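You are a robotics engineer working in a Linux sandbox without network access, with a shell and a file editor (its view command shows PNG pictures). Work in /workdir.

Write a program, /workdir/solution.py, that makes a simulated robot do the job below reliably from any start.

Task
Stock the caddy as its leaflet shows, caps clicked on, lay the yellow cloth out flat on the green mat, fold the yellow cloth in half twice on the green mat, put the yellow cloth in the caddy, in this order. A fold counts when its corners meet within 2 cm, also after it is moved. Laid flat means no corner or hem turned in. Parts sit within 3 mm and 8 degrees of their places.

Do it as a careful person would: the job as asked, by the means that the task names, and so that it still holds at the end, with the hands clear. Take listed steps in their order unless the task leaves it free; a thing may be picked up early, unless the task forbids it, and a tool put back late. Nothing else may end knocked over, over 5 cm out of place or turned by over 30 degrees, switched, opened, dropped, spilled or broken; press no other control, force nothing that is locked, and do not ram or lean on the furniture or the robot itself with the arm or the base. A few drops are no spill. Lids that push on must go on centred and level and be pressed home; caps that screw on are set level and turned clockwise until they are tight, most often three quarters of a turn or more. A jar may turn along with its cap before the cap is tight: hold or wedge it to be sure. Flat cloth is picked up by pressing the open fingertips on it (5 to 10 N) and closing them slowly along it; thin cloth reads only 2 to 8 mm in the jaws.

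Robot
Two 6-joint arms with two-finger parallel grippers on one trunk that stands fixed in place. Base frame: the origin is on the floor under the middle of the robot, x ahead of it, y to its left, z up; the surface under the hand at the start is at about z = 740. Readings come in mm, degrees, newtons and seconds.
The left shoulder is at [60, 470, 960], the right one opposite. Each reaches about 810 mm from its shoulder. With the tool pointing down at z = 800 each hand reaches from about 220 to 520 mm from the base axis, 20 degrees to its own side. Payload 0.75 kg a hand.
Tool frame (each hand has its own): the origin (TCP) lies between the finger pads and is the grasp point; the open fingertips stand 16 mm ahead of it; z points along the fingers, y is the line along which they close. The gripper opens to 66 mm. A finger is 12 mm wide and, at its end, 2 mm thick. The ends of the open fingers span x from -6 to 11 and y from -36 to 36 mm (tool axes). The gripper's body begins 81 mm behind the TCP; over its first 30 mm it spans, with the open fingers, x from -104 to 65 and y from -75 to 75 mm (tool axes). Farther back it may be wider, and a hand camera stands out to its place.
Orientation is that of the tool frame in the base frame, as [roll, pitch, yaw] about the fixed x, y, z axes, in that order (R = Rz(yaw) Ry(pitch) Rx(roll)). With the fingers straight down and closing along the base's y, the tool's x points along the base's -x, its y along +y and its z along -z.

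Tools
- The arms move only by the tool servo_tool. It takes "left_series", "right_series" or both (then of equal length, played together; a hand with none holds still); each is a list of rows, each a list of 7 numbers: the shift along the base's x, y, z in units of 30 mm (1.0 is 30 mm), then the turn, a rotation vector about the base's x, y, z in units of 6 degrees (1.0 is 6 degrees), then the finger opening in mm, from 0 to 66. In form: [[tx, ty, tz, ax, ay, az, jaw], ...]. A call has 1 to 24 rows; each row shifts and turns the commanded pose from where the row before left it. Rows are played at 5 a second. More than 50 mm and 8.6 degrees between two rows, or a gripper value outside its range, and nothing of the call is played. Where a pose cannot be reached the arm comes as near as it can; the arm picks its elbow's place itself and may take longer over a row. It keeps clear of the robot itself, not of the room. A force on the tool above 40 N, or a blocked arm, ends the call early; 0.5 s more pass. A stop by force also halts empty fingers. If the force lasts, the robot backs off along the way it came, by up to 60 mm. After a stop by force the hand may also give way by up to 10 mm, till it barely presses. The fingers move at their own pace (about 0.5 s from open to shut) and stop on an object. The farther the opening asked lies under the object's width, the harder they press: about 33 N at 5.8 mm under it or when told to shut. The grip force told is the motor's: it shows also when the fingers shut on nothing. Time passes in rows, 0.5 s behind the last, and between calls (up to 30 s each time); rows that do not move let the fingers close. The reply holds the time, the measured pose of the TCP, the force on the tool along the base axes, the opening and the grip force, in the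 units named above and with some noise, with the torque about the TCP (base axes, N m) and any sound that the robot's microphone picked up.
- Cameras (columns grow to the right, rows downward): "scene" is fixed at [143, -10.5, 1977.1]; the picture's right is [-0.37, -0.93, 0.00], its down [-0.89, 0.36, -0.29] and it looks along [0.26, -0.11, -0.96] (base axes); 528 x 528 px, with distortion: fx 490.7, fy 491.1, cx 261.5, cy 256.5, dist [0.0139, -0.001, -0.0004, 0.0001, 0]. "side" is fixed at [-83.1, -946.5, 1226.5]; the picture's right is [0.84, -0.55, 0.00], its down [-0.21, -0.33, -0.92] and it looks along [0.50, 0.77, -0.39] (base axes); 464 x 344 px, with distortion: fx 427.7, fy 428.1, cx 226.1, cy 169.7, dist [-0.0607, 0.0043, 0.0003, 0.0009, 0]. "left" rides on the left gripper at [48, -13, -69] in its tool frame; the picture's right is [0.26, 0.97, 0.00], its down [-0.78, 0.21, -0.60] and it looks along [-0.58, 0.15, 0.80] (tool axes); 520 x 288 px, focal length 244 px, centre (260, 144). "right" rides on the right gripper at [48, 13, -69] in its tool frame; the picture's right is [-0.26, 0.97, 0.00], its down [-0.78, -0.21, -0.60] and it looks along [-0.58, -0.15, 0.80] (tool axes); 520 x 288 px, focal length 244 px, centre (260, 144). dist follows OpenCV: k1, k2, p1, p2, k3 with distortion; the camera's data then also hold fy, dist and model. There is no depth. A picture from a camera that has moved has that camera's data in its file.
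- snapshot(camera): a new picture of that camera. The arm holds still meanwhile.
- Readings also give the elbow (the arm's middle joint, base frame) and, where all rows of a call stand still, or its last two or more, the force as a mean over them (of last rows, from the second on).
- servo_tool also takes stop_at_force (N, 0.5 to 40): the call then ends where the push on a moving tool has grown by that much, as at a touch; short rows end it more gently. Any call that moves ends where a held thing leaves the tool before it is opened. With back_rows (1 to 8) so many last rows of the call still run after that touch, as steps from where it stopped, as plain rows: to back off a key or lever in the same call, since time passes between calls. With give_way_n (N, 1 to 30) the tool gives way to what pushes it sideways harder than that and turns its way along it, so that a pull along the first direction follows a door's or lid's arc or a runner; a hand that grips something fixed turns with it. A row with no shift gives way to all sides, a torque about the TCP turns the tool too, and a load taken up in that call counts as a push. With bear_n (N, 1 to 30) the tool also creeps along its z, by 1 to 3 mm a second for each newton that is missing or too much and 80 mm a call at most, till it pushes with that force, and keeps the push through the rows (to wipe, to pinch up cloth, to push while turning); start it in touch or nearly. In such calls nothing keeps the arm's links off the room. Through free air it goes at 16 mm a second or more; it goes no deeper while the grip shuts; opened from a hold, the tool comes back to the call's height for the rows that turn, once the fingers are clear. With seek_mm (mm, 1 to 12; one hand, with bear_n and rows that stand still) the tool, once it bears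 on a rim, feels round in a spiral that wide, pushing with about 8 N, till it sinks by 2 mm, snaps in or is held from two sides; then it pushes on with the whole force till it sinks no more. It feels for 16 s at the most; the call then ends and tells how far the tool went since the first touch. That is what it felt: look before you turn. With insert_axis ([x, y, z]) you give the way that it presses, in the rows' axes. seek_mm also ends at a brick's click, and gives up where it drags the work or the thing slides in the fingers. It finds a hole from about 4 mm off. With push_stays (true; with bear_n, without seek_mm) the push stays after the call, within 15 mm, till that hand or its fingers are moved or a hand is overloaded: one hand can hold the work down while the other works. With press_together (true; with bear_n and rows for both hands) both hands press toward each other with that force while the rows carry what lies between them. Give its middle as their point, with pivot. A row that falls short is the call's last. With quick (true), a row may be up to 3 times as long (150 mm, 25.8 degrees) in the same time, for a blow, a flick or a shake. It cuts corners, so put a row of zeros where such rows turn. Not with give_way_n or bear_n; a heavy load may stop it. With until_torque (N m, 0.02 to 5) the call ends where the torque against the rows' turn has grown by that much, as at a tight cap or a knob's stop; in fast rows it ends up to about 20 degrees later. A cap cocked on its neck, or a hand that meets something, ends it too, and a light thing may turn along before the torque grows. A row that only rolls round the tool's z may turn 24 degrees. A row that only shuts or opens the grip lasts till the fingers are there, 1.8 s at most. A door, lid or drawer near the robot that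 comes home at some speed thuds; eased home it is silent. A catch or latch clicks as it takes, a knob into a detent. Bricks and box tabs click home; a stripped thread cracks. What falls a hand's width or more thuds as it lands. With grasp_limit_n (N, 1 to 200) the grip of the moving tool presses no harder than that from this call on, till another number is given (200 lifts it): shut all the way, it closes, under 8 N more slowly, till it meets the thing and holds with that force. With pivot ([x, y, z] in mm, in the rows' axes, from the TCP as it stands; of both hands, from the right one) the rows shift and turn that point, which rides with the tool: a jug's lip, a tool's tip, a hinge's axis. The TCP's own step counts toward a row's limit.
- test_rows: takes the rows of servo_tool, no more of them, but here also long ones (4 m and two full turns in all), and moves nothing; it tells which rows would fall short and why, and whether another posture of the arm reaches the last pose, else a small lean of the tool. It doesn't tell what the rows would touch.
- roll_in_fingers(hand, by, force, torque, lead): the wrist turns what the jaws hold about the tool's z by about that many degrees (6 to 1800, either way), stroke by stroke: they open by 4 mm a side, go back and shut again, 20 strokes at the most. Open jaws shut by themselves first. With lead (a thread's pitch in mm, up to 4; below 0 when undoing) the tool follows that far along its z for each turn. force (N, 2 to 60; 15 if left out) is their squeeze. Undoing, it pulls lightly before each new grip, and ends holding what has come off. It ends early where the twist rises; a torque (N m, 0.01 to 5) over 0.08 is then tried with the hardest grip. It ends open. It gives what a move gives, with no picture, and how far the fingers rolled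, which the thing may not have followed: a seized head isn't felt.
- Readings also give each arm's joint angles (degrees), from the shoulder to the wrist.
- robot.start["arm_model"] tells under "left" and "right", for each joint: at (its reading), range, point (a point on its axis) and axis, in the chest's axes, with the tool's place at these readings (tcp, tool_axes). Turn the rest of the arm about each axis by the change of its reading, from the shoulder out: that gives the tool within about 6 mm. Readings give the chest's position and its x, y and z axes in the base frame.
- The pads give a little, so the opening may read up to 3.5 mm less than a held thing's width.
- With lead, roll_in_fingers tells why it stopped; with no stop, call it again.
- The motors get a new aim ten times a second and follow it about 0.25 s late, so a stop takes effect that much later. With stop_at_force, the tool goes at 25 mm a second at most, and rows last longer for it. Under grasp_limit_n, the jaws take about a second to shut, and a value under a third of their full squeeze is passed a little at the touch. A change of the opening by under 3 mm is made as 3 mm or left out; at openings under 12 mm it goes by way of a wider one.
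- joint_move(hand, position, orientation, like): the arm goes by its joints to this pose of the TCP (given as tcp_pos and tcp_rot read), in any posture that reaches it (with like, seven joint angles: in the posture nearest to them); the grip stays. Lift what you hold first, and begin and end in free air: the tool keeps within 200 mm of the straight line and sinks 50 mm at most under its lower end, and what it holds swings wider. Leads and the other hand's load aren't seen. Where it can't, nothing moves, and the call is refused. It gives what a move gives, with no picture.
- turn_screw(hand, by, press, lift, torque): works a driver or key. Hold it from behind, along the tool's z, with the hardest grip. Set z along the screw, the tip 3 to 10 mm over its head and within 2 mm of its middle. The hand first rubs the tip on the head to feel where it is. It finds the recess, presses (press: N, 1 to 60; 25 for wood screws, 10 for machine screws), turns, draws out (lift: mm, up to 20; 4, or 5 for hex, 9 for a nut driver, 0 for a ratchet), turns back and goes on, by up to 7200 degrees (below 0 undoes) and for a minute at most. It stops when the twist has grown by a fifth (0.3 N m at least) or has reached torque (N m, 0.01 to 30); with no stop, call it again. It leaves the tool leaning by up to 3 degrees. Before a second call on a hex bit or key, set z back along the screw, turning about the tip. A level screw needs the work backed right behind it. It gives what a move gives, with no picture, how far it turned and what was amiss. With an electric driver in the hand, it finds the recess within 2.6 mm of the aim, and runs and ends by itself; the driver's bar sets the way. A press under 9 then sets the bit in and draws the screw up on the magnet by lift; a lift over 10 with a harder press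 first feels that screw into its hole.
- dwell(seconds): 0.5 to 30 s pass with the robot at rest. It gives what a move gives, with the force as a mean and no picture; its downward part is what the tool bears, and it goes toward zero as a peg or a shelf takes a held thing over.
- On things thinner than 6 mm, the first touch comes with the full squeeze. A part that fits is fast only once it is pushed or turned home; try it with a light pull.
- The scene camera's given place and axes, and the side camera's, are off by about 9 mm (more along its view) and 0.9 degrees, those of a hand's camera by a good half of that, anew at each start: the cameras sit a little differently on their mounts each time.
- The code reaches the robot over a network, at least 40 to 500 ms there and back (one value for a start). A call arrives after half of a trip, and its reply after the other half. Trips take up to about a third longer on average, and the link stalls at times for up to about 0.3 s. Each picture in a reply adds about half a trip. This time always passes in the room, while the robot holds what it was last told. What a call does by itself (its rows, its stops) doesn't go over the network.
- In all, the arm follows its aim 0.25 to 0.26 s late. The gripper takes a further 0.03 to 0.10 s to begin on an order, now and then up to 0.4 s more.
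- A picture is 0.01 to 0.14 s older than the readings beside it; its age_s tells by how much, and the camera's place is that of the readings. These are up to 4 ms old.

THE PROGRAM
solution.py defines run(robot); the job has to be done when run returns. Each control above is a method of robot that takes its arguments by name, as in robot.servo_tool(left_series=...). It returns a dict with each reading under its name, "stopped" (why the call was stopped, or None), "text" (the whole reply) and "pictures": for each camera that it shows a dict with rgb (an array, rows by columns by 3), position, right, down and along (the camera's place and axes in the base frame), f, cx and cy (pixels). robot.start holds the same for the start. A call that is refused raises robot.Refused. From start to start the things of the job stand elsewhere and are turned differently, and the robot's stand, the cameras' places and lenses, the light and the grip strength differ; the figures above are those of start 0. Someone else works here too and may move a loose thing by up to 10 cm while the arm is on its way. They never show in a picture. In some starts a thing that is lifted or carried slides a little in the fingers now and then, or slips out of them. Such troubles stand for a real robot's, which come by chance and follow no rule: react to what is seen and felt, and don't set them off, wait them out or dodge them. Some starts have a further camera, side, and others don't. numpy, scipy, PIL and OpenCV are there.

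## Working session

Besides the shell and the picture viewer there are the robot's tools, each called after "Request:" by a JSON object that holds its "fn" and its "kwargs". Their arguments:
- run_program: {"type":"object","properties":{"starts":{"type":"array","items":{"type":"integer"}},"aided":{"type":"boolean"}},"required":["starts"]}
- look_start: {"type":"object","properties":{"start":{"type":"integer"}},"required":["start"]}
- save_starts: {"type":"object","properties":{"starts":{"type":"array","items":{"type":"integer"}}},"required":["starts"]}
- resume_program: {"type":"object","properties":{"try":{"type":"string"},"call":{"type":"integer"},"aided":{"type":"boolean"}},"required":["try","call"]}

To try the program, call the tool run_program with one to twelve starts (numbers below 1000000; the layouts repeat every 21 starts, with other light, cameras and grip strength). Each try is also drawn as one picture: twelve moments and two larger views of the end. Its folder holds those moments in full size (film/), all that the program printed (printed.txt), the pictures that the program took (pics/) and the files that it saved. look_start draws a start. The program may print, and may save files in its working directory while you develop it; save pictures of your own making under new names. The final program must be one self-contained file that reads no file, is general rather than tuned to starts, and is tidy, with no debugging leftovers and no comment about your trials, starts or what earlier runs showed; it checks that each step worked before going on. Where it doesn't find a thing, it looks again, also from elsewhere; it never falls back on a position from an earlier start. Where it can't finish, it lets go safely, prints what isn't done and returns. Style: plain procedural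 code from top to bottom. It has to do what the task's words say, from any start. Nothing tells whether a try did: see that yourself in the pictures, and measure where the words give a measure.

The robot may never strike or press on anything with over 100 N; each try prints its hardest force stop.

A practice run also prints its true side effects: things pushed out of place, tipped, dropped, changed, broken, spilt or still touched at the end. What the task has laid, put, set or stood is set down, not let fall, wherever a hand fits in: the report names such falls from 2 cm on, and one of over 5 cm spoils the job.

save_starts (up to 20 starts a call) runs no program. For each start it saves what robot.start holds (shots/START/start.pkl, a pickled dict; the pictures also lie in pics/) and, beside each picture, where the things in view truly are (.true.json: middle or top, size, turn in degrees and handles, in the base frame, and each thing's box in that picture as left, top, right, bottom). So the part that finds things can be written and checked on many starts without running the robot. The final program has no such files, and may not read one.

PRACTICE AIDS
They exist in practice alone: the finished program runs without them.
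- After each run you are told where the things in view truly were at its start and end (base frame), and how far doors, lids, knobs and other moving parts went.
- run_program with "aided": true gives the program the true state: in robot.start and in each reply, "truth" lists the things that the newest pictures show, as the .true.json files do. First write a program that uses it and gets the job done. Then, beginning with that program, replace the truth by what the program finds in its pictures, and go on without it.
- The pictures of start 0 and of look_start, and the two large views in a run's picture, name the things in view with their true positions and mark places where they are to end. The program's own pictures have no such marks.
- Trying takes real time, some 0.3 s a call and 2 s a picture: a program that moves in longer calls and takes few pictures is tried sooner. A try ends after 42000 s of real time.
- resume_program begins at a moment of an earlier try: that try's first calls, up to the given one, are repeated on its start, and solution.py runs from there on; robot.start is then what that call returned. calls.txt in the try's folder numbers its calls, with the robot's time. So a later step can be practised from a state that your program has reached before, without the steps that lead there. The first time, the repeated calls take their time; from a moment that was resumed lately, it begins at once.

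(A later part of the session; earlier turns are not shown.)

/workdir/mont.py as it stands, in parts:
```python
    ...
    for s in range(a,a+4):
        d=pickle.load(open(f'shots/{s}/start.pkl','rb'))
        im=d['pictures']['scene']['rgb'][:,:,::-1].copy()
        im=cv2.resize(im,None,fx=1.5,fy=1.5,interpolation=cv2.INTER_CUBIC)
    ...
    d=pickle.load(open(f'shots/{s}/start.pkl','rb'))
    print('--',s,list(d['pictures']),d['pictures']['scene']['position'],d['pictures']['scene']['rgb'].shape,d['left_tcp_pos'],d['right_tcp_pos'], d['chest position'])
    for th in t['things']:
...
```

View /workdir/v/m0.jpg

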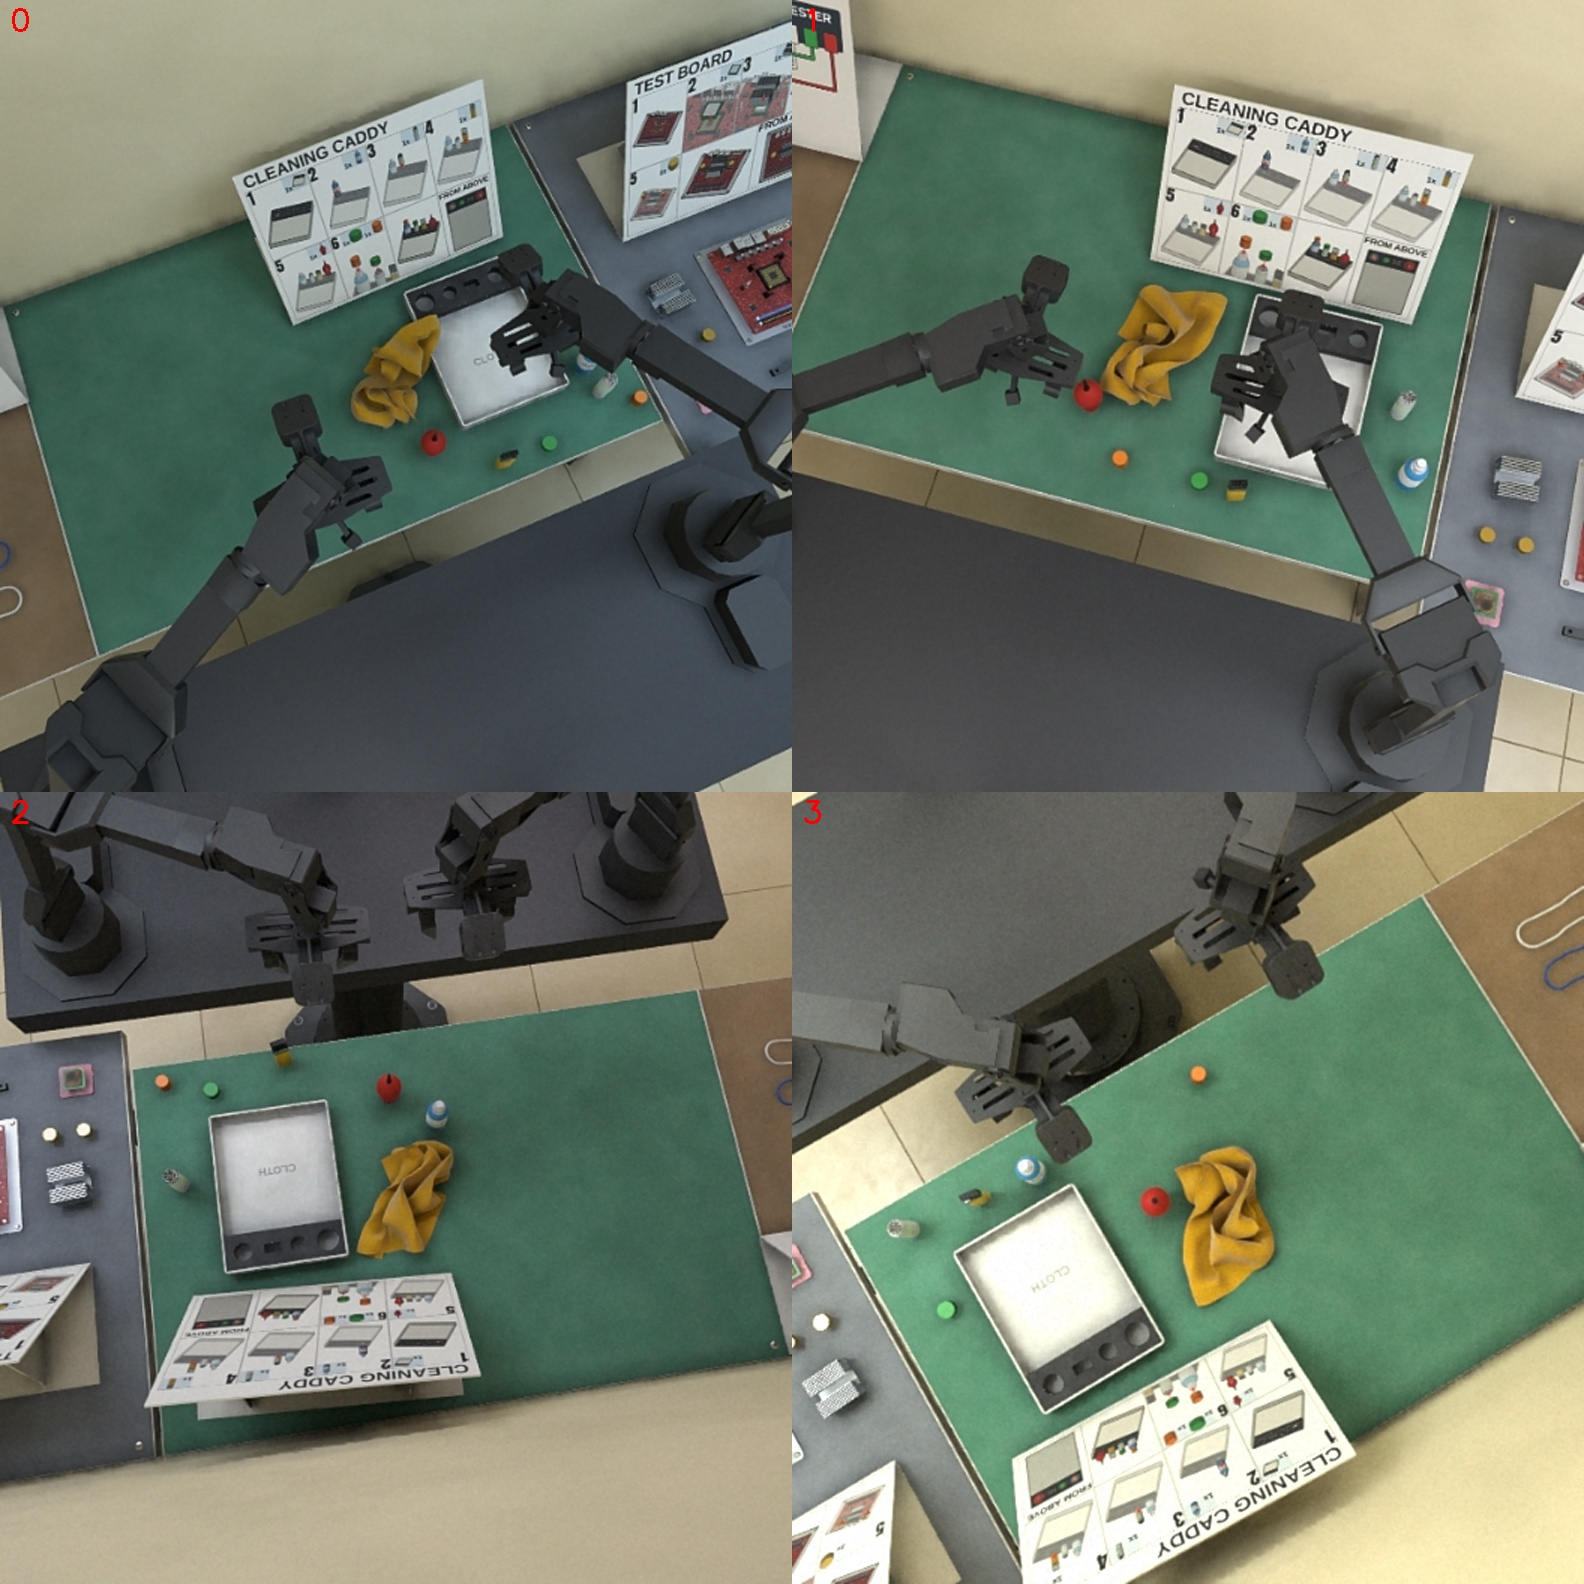

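View /workdir/v/m8.jpg

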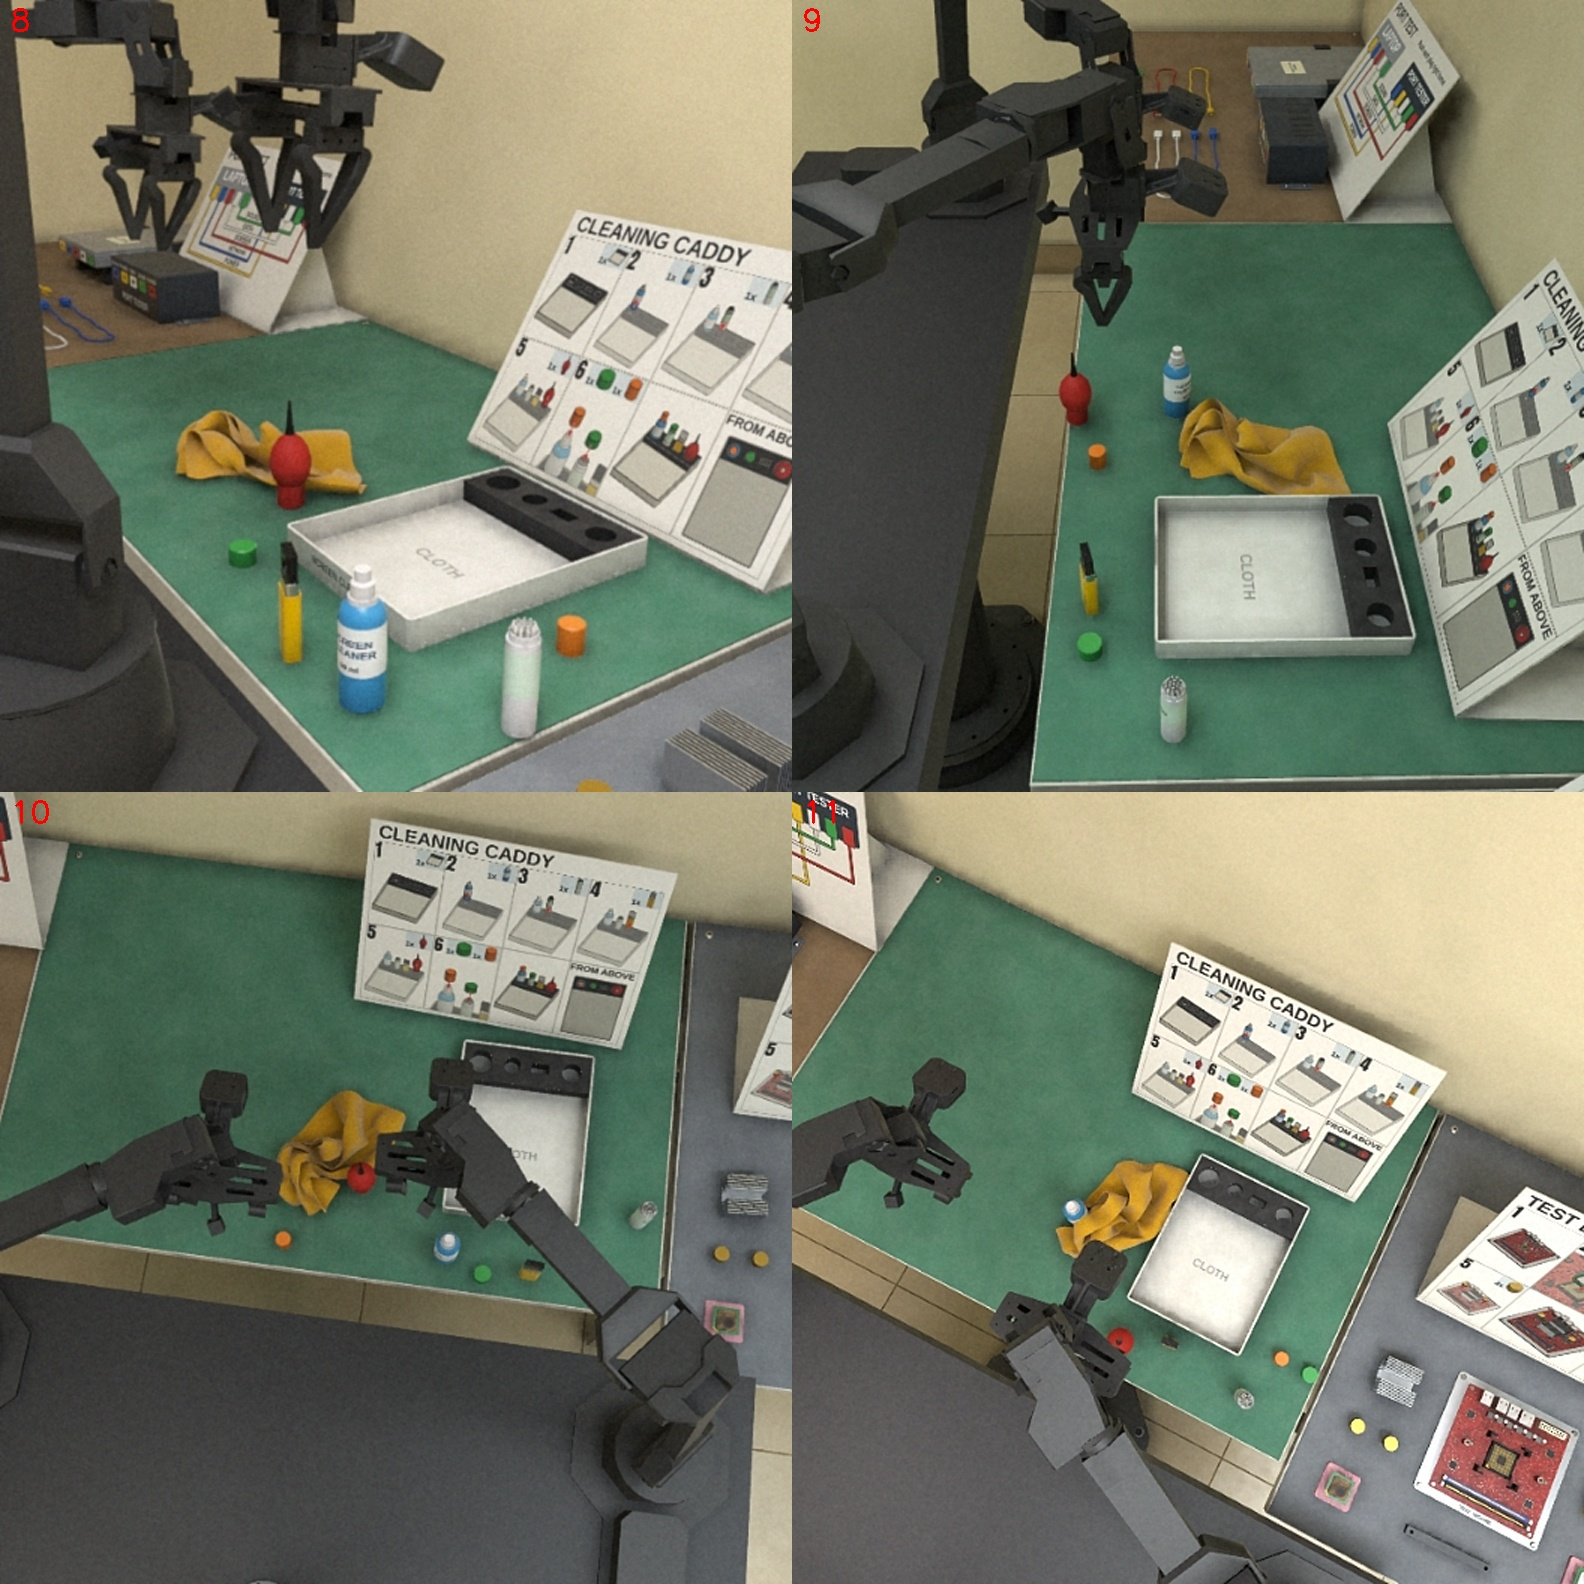

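```bash
cd /workdir; cat > m2.py <<'E'
import pickle,cv2,numpy as np,json
ims=[]
for s in range(20):
    d=pickle.load(open(f'shots/{s}/start.pkl','rb'))
    im=d['pictures']['side']['rgb'][:,:,::-1].copy()
    print(s,im.shape,d['pictures']['side']['position'], d['pictures']['side']['f'], d['pictures']['scene']['f'], d['pictures']['right']['f'], d['pictures']['right']['rgb'].shape)
    im=cv2.resize(im,(400,297),interpolation=cv2.INTER_AREA)
    cv2.putText(im,str(s),(10,30),0,1,(0,0,255),2)
    ims.append(im)
cv2.imwrite('v/side.jpg',np.vstack([np.hstack(ims[i:i+4]) for i in range(0,20,4)]))
ims=[]
for s in range(12):
    d=pickle.load(open(f'shots/{s}/start.pkl','rb'))
    im=d['pictures']['right']['rgb'][::-1,::-1,::-1].copy()
    cv2.putText(im,str(s),(10,30),0,1,(0,0,255),2)
    ims.append(im)
cv2.imwrite('v/right.jpg',np.vstack([np.hstack(ims[i:i+3]) for i in range(0,12,3)]))
E
python3 m2.py
```

```text
0 (344, 464, 3) [ -83.1 -946.5 1226.5] 427.7 490.7 244.3 (288, 520, 3)
1 (344, 464, 3) [  26.4  989.4 1159.3] 426.1 700.3 244.3 (288, 520, 3)
2 (344, 464, 3) [-265.1 1218.  1446.3] 445.9 501.3 244.3 (288, 520, 3)
3 (344, 464, 3) [ 110.3  945.8 1339.3] 369.7 577.2 244.3 (288, 520, 3)
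4 (344, 464, 3) [ -42.2 -873.8 1333.8] 445.9 528.6 244.3 (288, 520, 3)
5 (344, 464, 3) [  319.5 -1061.9  1156.7] 445.9 597.2 244.3 (288, 520, 3)
6 (344, 464, 3) [  47.  -916.8 1365. ] 445.9 664.2 244.3 (288, 520, 3)
7 (344, 464, 3) [  181.5 -1000.9  1261.5] 445.9 633.0 244.3 (288, 520, 3)
8 (344, 464, 3) [ -372.6 -1579.1  1373.4] 445.9 692.8 244.3 (288, 520, 3)
9 (344, 464, 3) [-141.5  855.9 1319.4] 407.7 609.0 244.3 (288, 520, 3)
10 (344, 464, 3) [    6.6 -1351.8  1173.5] 445.9 719.7 244.3 (288, 520, 3)
11 (344, 464, 3) [ 290.7 -929.  1097.4] 445.9 487.6 244.3 (288, 520, 3)
12 (344, 464, 3) [  45.9  966.3 1094.4] 417.5 642.3 244.3 (288, 520, 3)
13 (344, 464, 3) [  73.  -939.6 1301.4] 434.6 660.9 244.3 (288, 520, 3)
14 (344, 464, 3) [ -205.9 -1493.   1629.6] 445.9 716.7 244.3 (288, 520, 3)
15 (344, 464, 3) [  103.6 -1013.3  1166.3] 445.9 488.7 244.3 (288, 520, 3)
16 (344, 464, 3) [ 646.5 1063.2 1236.2] 445.9 657.0 244.3 (288, 520, 3)
17 (344, 464, 3) [  285.3 -1037.8  1197.8] 428.1 719.7 244.3 (288, 520, 3)
18 (344, 464, 3) [  174.9 -1078.1  1162.7] 434.3 622.9 244.3 (288, 520, 3)
19 (344, 464, 3) [  192.5 -1067.9  1187.6] 423.3 719.3 244.3 (288, 520, 3)
```

View /workdir/v/side.jpg

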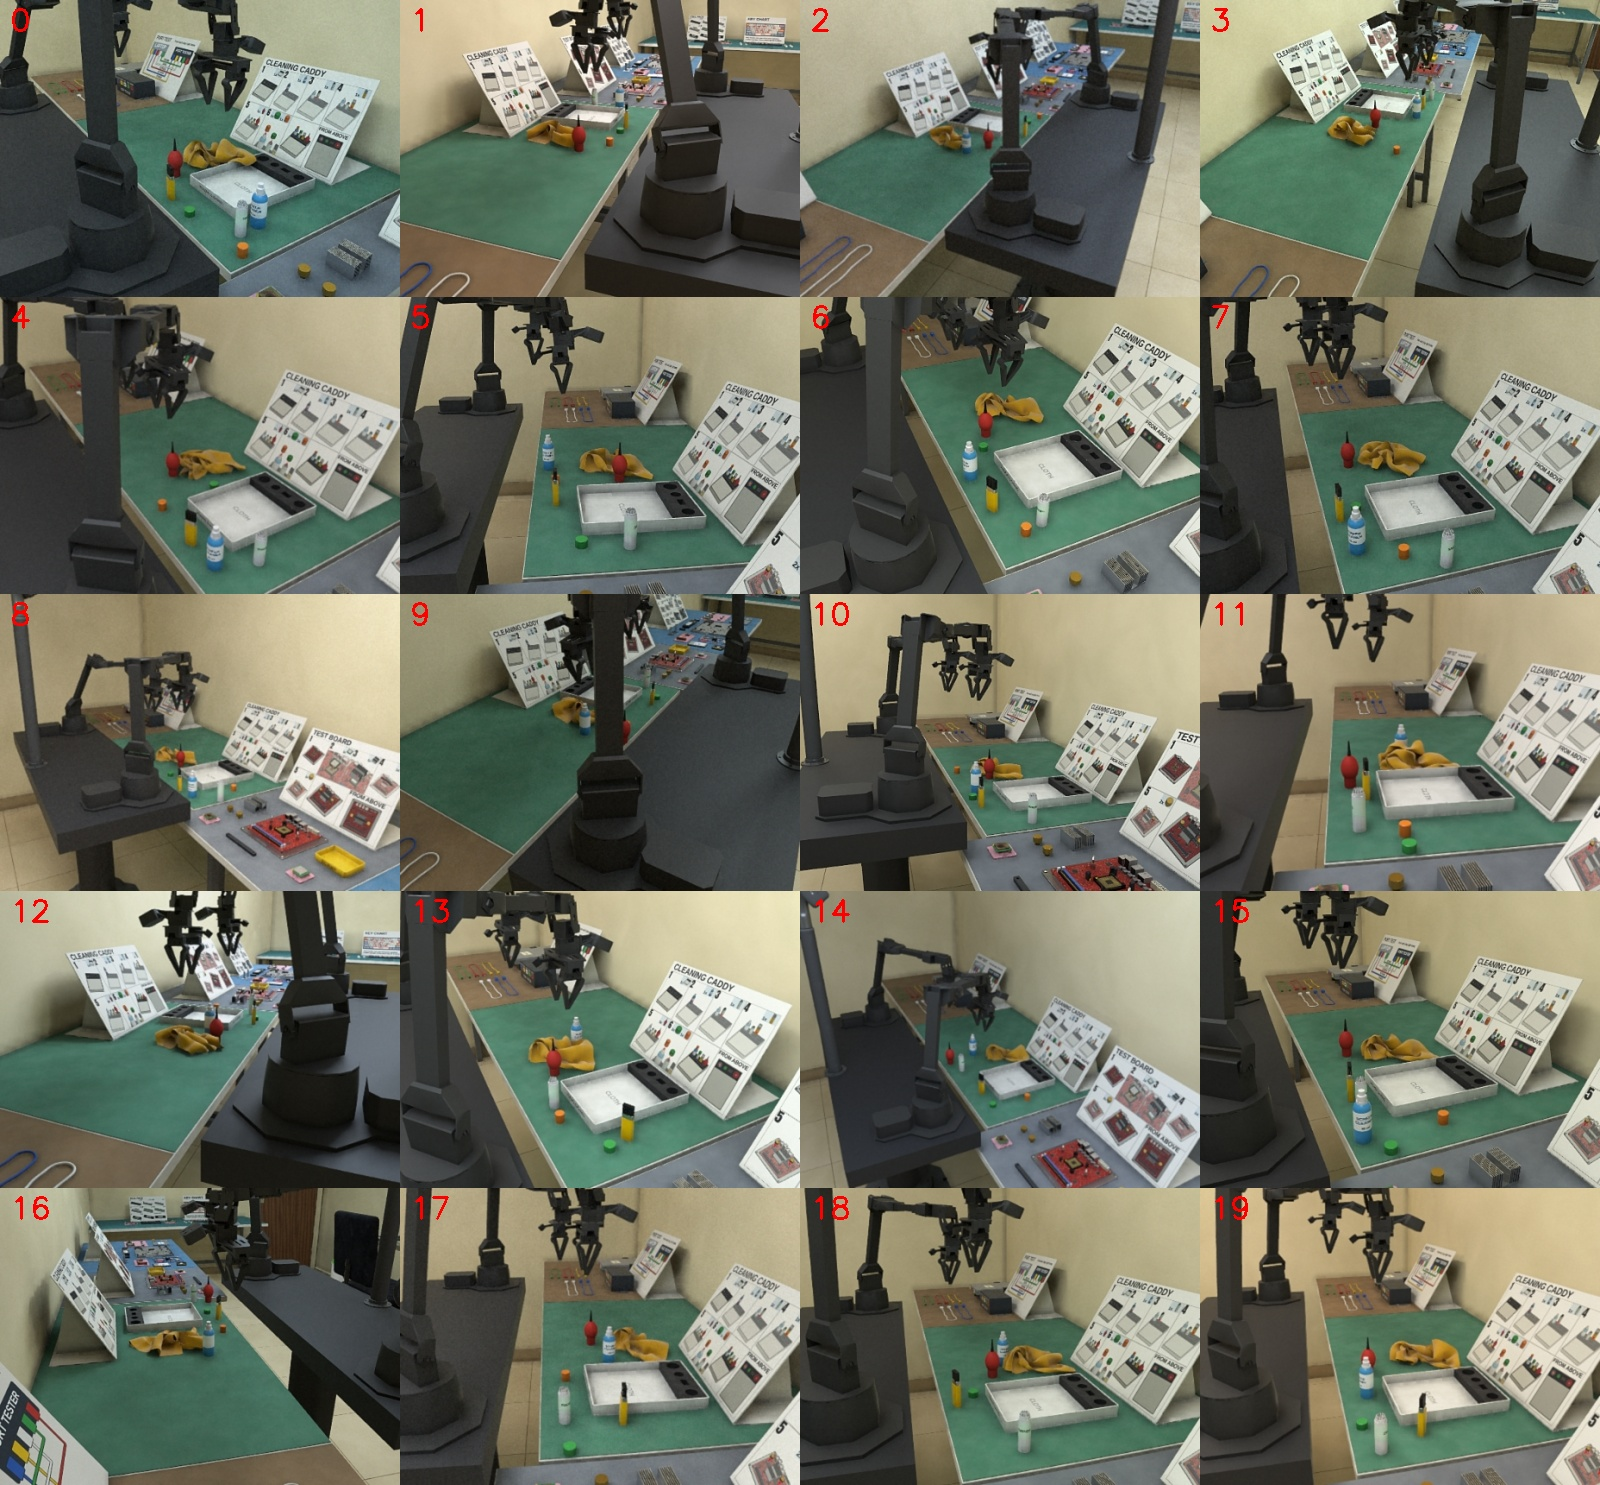

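View /workdir/v/right.jpg

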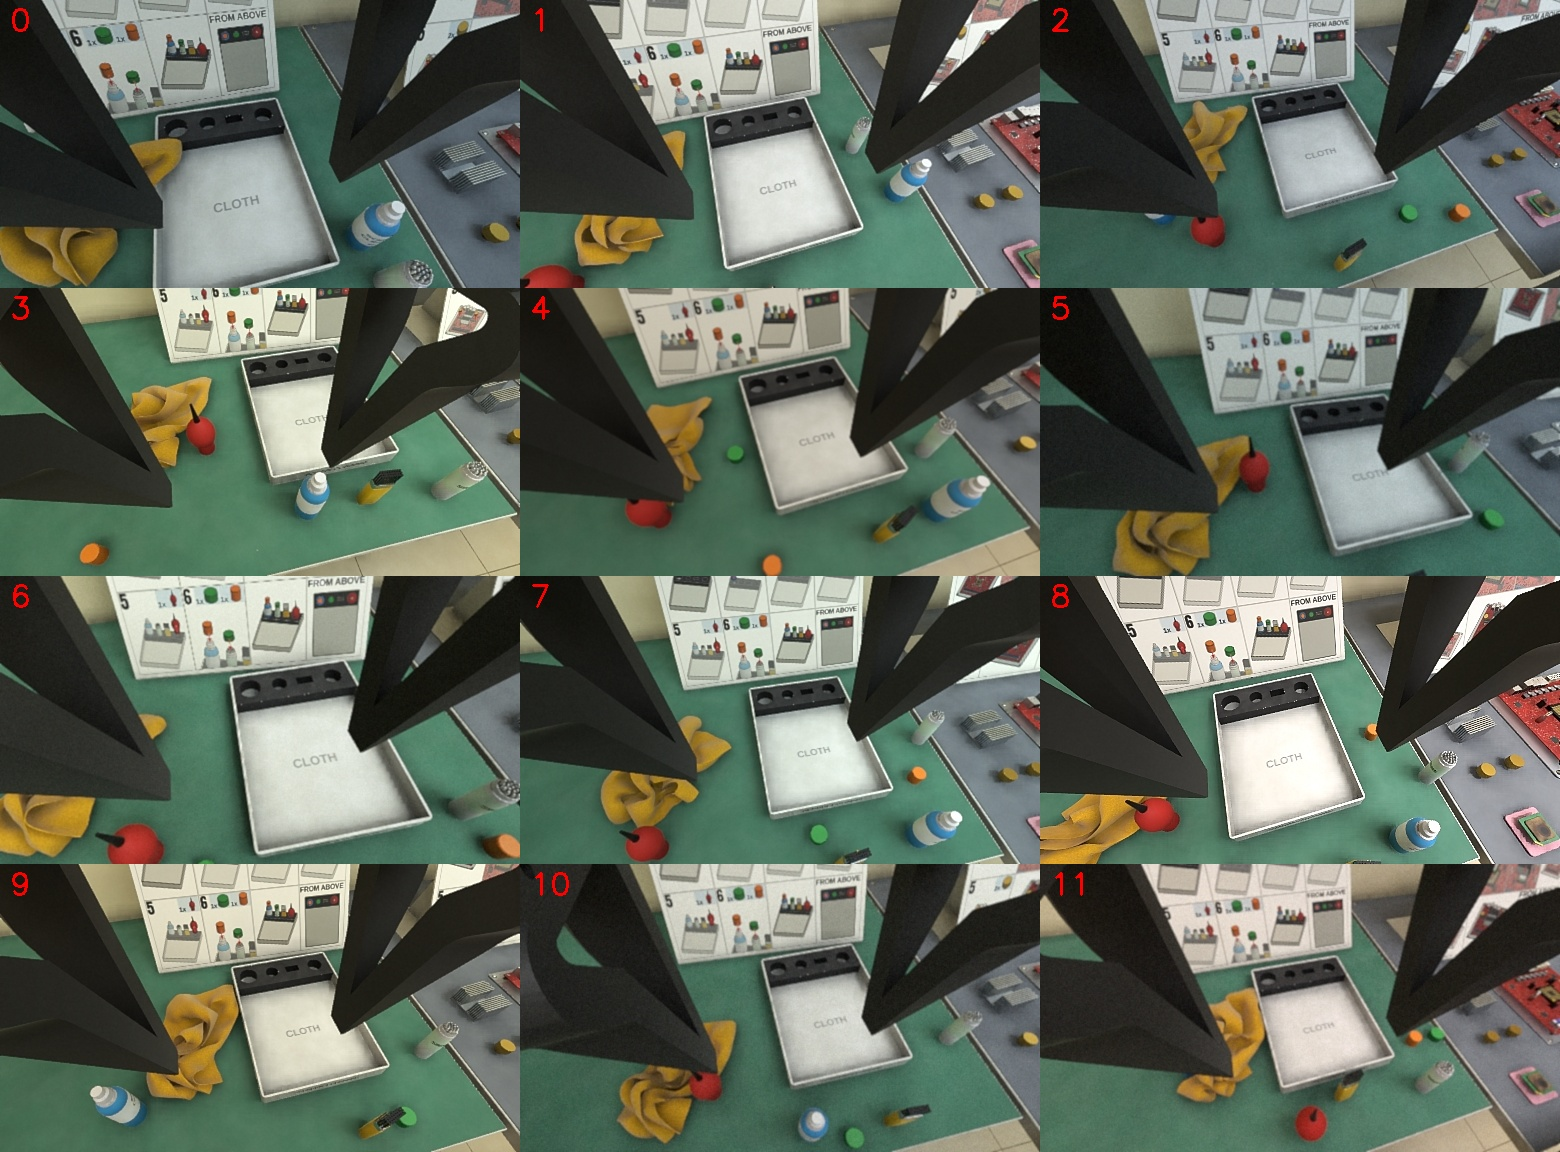

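```bash
cd /workdir; cat > solution.py <<'E'
import numpy as np, time, os, pickle
def run(robot):
    print(os.getcwd(), os.listdir('.'), os.path.exists('/workdir/m2.py'))
    print([m for m in dir(robot) if not m.startswith('_')])
    print(robot.start.keys())
    print(robot.start.get('truth'))
    def show(tag,r,t0):
        print(tag,'wall %.2f'%(time.time()-t0),'t',r.get('time'),r.get('right_tcp_pos'),r.get('right_tcp_rot'),r.get('right_contact_force'),r.get('right_gripper_width'),r.get('stopped'),list(r.get('pictures',{})))
    for i in range(2):
        t0=time.time(); r=robot.servo_tool(right_series=[[0,0,0,0,0,0,66]]); show('zero',r,t0)
    print(r['text']); print(r.keys())
    for d in ([1,0,0],[-1,0,0],[0,1,0],[0,-1,0],[0,0,-1],[0,0,1],[.1,0,0],[.1,0,0],[.1,0,0],[-.1,0,0],[-.1,0,0],[-.1,0,0]):
        t0=time.time(); r=robot.servo_tool(right_series=[d+[0,0,0,66]]); show(str(d),r,t0)
    t0=time.time(); r=robot.dwell(seconds=1); show('dwell',r,t0)
    t0=time.time(); r=robot.snapshot(camera='right'); show('snap',r,t0); print(r['text']); print(r.keys())
    t0=time.time(); r=robot.test_rows(right_series=[[8,4,-4,0,0,0,66]]); show('test',r,t0); print(r)
    t0=time.time(); r=robot.servo_tool(right_series=[[0,0,0,0,0,0,0]]*24); show('24',r,t0)
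    t0=time.time(); r=robot.snapshot(camera='right'); show('snap',r,t0)
    t0=time.time(); r=robot.joint_move(hand='right',position=[400,-260,1000],orientation=[180,0,180]); show('jm',r,t0); print(r['text'])
E
```

```text
(no output)
```

Request:
{"fn": "run_program", "kwargs": {"starts": [0], "aided": true}}

```text
start 0: the program ran to its end; ended at 21 s after 20 calls; force stops 0; side effects: none; picture: runs/002_start0/film.png
truly, at the start (base frame, mm): blue spray bottle middle [393.0, -454.0, 793.0], turned -93.0 degrees; swab tube middle [340.0, -459.0, 781.0], turned 42.0 degrees; yellow dusting brush middle [289.0, -250.0, 785.0], turned -97.0 degrees; red air puffer middle [359.0, -151.0, 796.0], turned -36.0 degrees; orange spray cap middle [302.0, -512.0, 752.0], turned -149.0 degrees; green swab lid middle [290.0, -336.0, 748.0], turned -67.0 degrees; yellow cloth middle [494.0, -137.0, 763.0], its own corners [[464.0, -95.0, 741.0], [408.0, -142.0, 764.0], [572.0, -219.0, 768.0], [532.0, -92.0, 741.0]], 22% lying open; green mat top [575.0, -34.0, 740.0], turned -90.0 degrees; caddy top [471.0, -310.0, 744.0], turned -90.0 degrees; white cleaning caddy middle [500.0, -310.0, 754.0], turned -90.0 degrees; brass thumb nut middle [357.0, -620.0, 750.0], turned -90.0 degrees; finned aluminium block middle [447.0, -648.0, 757.0], turned -86.0 degrees; burnt processor middle [262.0, -633.0, 755.0], turned -90.0 degrees; caddy leaflet middle [763.0, -215.0, 873.0], turned -88.0 degrees; pink chip rest middle [262.0, -633.0, 746.0], turned -90.0 degrees; brass thumb nut middle [357.0, -676.0, 750.0], turned -90.0 degrees
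truly, at the end (base frame, mm): blue spray bottle middle [393.0, -454.0, 793.0], turned -93.0 degrees; swab tube middle [340.0, -459.0, 781.0], turned 42.0 degrees; yellow dusting brush middle [289.0, -250.0, 785.0], turned -97.0 degrees; red air puffer middle [359.0, -151.0, 796.0], turned -36.0 degrees; orange spray cap middle [302.0, -512.0, 752.0], turned -149.0 degrees; green swab lid middle [290.0, -336.0, 748.0], turned -67.0 degrees; yellow cloth middle [494.0, -137.0, 763.0], its own corners [[464.0, -95.0, 741.0], [408.0, -142.0, 764.0], [572.0, -219.0, 768.0], [532.0, -92.0, 741.0]], 22% lying open; green mat top [575.0, -34.0, 740.0], turned -90.0 degrees; caddy top [471.0, -310.0, 744.0], turned -90.0 degrees; white cleaning caddy middle [500.0, -310.0, 754.0], turned -90.0 degrees; caddy leaflet middle [763.0, -215.0, 873.0], turned -88.0 degrees; brass thumb nut middle [357.0, -620.0, 750.0], turned -90.0 degrees
, 756.0]}, {'name': 'yellow cloth', 'centre': [494.0, -137.0, 763.0], 'corners': [[408.0, -142.0, 764.0], [570.0, -246.0, 767.0], [572.0, -219.0, 768.0], [463.0, -47.0, 748.0]], 'top_z': 806.0, 'own_corners': [[464.0, -95.0, 741.0], [408.0, -142.0, 764.0], [572.0, -219.0, 768.0], [532.0, -92.0, 741.0]], 'lies_open': 0.22}, {'name': 'green mat', 'top': [575.0, -34.0, 740.0], 'size': [997.0, 633.0], 'yaw': -90.0}, {'name': 'caddy', 'top': [471.0, -310.0, 744.0], 'size': [194.0, 202.0], 'yaw': -90.0}, {'name': 'white cleaning caddy', 'centre': [500.0, -310.0, 754.0], 'size': [200.0, 266.0, 28.0], 'yaw': -90.0, 'tilt': 0, 'foot_top_z': [740.0, 768.0]}, {'name': 'brass thumb nut', 'centre': [357.0, -620.0, 750.0], 'size': [22.0, 22.0, 21.0], 'yaw': -90.0, 'tilt': 0, 'foot_top_z': [740.0, 761.0]}, {'name': 'finned aluminium block', 'centre': [447.0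, -648.0, 757.0], 'size': [58.0, 58.0, 34.0], 'yaw': -86.0, 'tilt': 0, 'foot_top_z': [740.0, 774.0]}, {'name': 'burnt processor', 'centre': [262.0, -633.0, 755.0], 'size': [38.0, 38.0, 4.0], 'yaw': -90.0, 'tilt': 0, 'foot_top_z': [753.0, 757.0]}, {'name': 'caddy leaflet', 'centre': [763.0, -215.0, 873.0], 'size': [420.0, 193.0, 265.0], 'yaw': -88.0, 'tilt': 0, 'foot_top_z': [740.0, 1005.0]}, {'name': 'pink chip rest', 'centre': [262.0, -633.0, 746.0], 'size': [56.0, 56.0, 13.0], 'yaw': -90.0, 'tilt': 0, 'foot_top_z': [740.0, 753.0]}, {'name': 'brass thumb nut', 'centre': [357.0, -676.0, 750.0], 'size': [22.0, 22.0, 21.0], 'yaw': -90.0, 'tilt': 0, 'foot_top_z': [740.0, 761.0]}], 'pictures': {}}
24 wall 13.66 t 19.6 [384.7, -308.9, 989.7] [-179.4, -1.1, -179.7] [5.1, 1.8, -1.3] 0.0 None []
snap wall 1.29 t None None None None None None ['right']
jm wall 3.28 t 20.8 [397.4, -261.9, 993.9] [-179.5, -0.7, -179.7] [-7.0, -4.5, -3.3] 0.0 None []
time: 20.8
left_tcp_pos: [285.5, 40.7, 1072.2]
left_tcp_rot: [179.3, -0.5, 179.7]
left_contact_force: [1.2, -1.3, 0.5]
left_ft_torque: [0.12, 0.0, 0.0]
left_gripper_width: 66.0
left_grasp_force: 0.1
left_joint angles: [62.3, 29.3, 0.0, 45.3, 0.1, 106.3, 62.0]
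left_elbow: [153.0, 293.9, 1192.2]
right_tcp_pos: [397.4, -261.9, 993.9]
right_tcp_rot: [-179.5, -0.7, -179.7]
right_contact_force: [-7.0, -4.5, -3.3]
right_ft_torque: [0.21, -0.22, 0.01]
right_gripper_width: 0.0
right_grasp_force: 25.9
right_joint angles: [31.7, 8.7, 0.0, 91.7, -0.1, 80.5, 31.3]
right_elbow: [148.9, -414.9, 1248.0]
chest position: [0.1, 0.1, 960.0]
chest axes: [[1.0, 0.0, 0.0], [0.0, 1.0, 0.0], [0.0, 0.0, 1.0]]
```

```bash
cd /workdir; ls runs runs/002_start0 runs/002_start0/*/; cut -c1-420 runs/002_start0/printed.txt; cat runs/002_start0/calls.txt | cut -c1-150 | head -8
```

```text
runs:
002_start0

runs/002_start0:
calls.txt
film
film.png
pics
printed.txt
solution.py

runs/002_start0/film/:
00_0s.png
01_0s.png
02_5s.png
03_5s.png
04_5s.png
05_10s.png
06_10s.png
07_20s.png
08_20s.png
09_20s.png
10_21s.png
11_21s.png

runs/002_start0/pics/:
000_left.json
000_left.png
000_right.json
000_right.png
000_scene.json
000_scene.png
000_side.json
000_side.png
018_right.json
018_right.png
022_right.json
022_right.png
/workdir/runs/002_start0 ['.link', 'solution.py', 'printed.txt', 'pics'] True
['Refused', 'start']
dict_keys(['stopped', 'text', 'time', 'left_tcp_pos', 'left_tcp_rot', 'left_contact_force', 'left_ft_torque', 'left_gripper_width', 'left_grasp_force', 'left_joint angles', 'left_elbow', 'right_tcp_pos', 'right_tcp_rot', 'right_contact_force', 'right_ft_torque', 'right_gripper_width', 'right_grasp_force', 'right_joint angles', 'right_elbow', 'chest position', 'chest axes', 'truth', 'pictures', 'arm_model'])
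[{'name': 'blue spray bottle', 'centre': [393.0, -454.0, 793.0], 'size': [34.0, 34.0, 106.0], 'yaw': -93.0, 'tilt': 0, 'foot_top_z': [740.0, 846.0]}, {'name': 'swab tube', 'centre': [340.0, -459.0, 781.0], 'size': [24.0, 24.0, 83.0], 'yaw': 42.0, 'tilt': 0, 'foot_top_z': [740.0, 823.0]}, {'name': 'yellow dusting brush', 'centre': [289.0, -250.0, 785.0], 'size': [27.0, 14.0, 90.0], 'yaw': -97.0, 'tilt': 0, 'foot_top_z
zero wall 2.29 t 0.8 [382.8, -309.6, 992.9] [-179.6, -0.8, -179.8] [-2.9, -1.5, -2.1] 66.0 None []
zero wall 2.09 t 1.7 [382.8, -309.6, 993.0] [-179.6, -0.8, -179.8] [-3.1, -0.1, -2.6] 66.0 None []
time: 1.7
left_tcp_pos: [285.4, 40.9, 1072.5]
left_tcp_rot: [179.2, -0.4, 179.7]
left_contact_force: [0.9, -2.5, 1.9]
left_mean force: [0.75, -2.01, 1.7]
left_ft_torque: [0.29, 0.05, 0.02]
left_gripper_width: 66.0
left_grasp_force: 0.0
left_joint angles: [62.3, 29.3, 0.0, 45.2, 0.1, 106.4, 62.0]
left_elbow: [153.0, 293.9, 1192.2]
right_tcp_pos: [382.8, -309.6, 993.0]
right_tcp_rot: [-179.6, -0.8, -179.8]
right_contact_force: [-3.1, -0.1, -2.6]
right_mean force: [-3.06, -1.46, -1.95]
right_ft_torque: [0.18, -0.27, 0.0]
right_gripper_width: 66.0
right_grasp_force: 0.1
right_joint angles: [26.4, 2.1, 0.0, 100.3, 0.0, 78.4, 26.1]
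right_elbow: [123.1, -438.8, 1258.0]
right joints allow a turn about the tool's z of: [140.0, -200.0]
chest position: [0.1, 0.1, 960.0]
chest axes: [[1.0, 0.0, 0.0], [0.0, 1.0, 0.0], [0.0, 0.0, 1.0]]
dict_keys(['stopped', 'text', 'time', 'left_tcp_pos', 'left_tcp_rot', 'left_contact_force', 'left_mean force', 'left_ft_torque', 'left_gripper_width', 'left_grasp_force', 'left_joint angles', 'left_elbow', 'right_tcp_pos', 'right_tcp_rot', 'right_contact_force', 'right_mean force', 'right_ft_torque', 'right_gripper_width', 'right_grasp_force', 'right_joint angles', 'right_elbow', "right joints allow a turn about the 
[1, 0, 0] wall 1.92 t 2.5 [411.2, -309.1, 992.5] [-179.6, -0.8, -179.9] [-7.6, -3.0, -3.1] 66.0 None []
[-1, 0, 0] wall 2.30 t 3.3 [385.2, -309.0, 989.7] [-179.3, -1.4, -179.6] [9.8, 3.9, 1.3] 66.0 None []
[0, 1, 0] wall 1.80 t 4.2 [382.5, -281.7, 993.2] [-179.6, -0.7, -179.6] [-6.4, -3.5, -1.9] 66.0 None []
[0, -1, 0] wall 2.12 t 5.0 [386.2, -309.5, 990.9] [-179.4, -1.1, 180.0] [9.6, 4.6, 1.8] 66.0 None []
[0, 0, -1] wall 2.52 t 5.9 [385.3, -309.9, 968.2] [-179.9, -0.1, -179.8] [1.1, 0.0, 4.0] 66.0 None []
[0, 0, 1] wall 2.50 t 6.7 [383.3, -311.1, 984.0] [-179.2, -1.4, -179.9] [1.5, -0.1, -6.3] 66.0 None []
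[0.1, 0, 0] wall 2.31 t 7.5 [385.8, -309.8, 988.0] [-179.4, -1.0, -179.9] [-2.6, -1.7, -5.2] 66.0 None []
[0.1, 0, 0] wall 2.27 t 8.4 [387.2, -309.2, 990.5] [-179.6, -0.7, -179.8] [-5.3, -2.5, -4.9] 66.0 None []
[0.1, 0, 0] wall 2.36 t 9.2 [389.9, -309.5, 992.6] [-179.7, -0.5, -179.8] [-7.4, -3.5, -2.6] 66.0 None []
[-0.1, 0, 0] wall 2.08 t 10.1 [390.1, -309.5, 992.7] [-179.7, -0.5, -179.8] [2.2, 0.7, 0.5] 66.0 None []
[-0.1, 0, 0] wall 2.48 t 10.9 [387.8, -308.9, 990.7] [-179.5, -0.8, -179.7] [8.3, 3.6, 0.8] 66.0 None []
[-0.1, 0, 0] wall 2.05 t 11.7 [385.1, -308.8, 989.4] [-179.4, -1.1, -179.7] [9.5, 4.7, 1.7] 66.0 None []
dwell wall 3.80 t 13.4 [384.9, -308.8, 989.4] [-179.4, -1.1, -179.7] [9.3, 3.4, 1.7] 66.0 None []
snap wall 1.08 t None None None None None None ['right']
taken
dict_keys(['stopped', 'text', 'taken', 'truth', 'pictures'])
test wall 0.74 t None None None None None None []
{'stopped': None, 'text': 'right hand would fall short: row 1 (row 1: the arm is stretched; short by 42.0 mm and 0.0 degrees; no clear posture reaches the last pose from here; it does with the tool turned by [21.0, -21.0, 0.0] degrees about the base axes)', 'right hand would fall short': 'row 1 (row 1: the arm is stretched; short by 42.0 mm and 0.0 degrees; no clear posture reaches the last pose from here; it does wi
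24 wall 13.66 t 19.6 [384.7, -308.9, 989.7] [-179.4, -1.1, -179.7] [5.1, 1.8, -1.3] 0.0 None []
snap wall 1.29 t None None None None None None ['right']
jm wall 3.28 t 20.8 [397.4, -261.9, 993.9] [-179.5, -0.7, -179.7] [-7.0, -4.5, -3.3] 0.0 None []
time: 20.8
left_tcp_pos: [285.5, 40.7, 1072.2]
left_tcp_rot: [179.3, -0.5, 179.7]
left_contact_force: [1.2, -1.3, 0.5]
left_ft_torque: [0.12, 0.0, 0.0]
left_gripper_width: 66.0
left_grasp_force: 0.1
left_joint angles: [62.3, 29.3, 0.0, 45.3, 0.1, 106.3, 62.0]
left_elbow: [153.0, 293.9, 1192.2]
right_tcp_pos: [397.4, -261.9, 993.9]
right_tcp_rot: [-179.5, -0.7, -179.7]
right_contact_force: [-7.0, -4.5, -3.3]
right_ft_torque: [0.21, -0.22, 0.01]
right_gripper_width: 0.0
right_grasp_force: 25.9
right_joint angles: [31.7, 8.7, 0.0, 91.7, -0.1, 80.5, 31.3]
right_elbow: [148.9, -414.9, 1248.0]
chest position: [0.1, 0.1, 960.0]
chest axes: [[1.0, 0.0, 0.0], [0.0, 1.0, 0.0], [0.0, 0.0, 1.0]]
1 0.8 s servo_tool
2 1.7 s servo_tool
3 2.5 s servo_tool
4 3.3 s servo_tool
5 4.2 s servo_tool
6 5.0 s servo_tool
7 5.9 s servo_tool
8 6.7 s servo_tool
```

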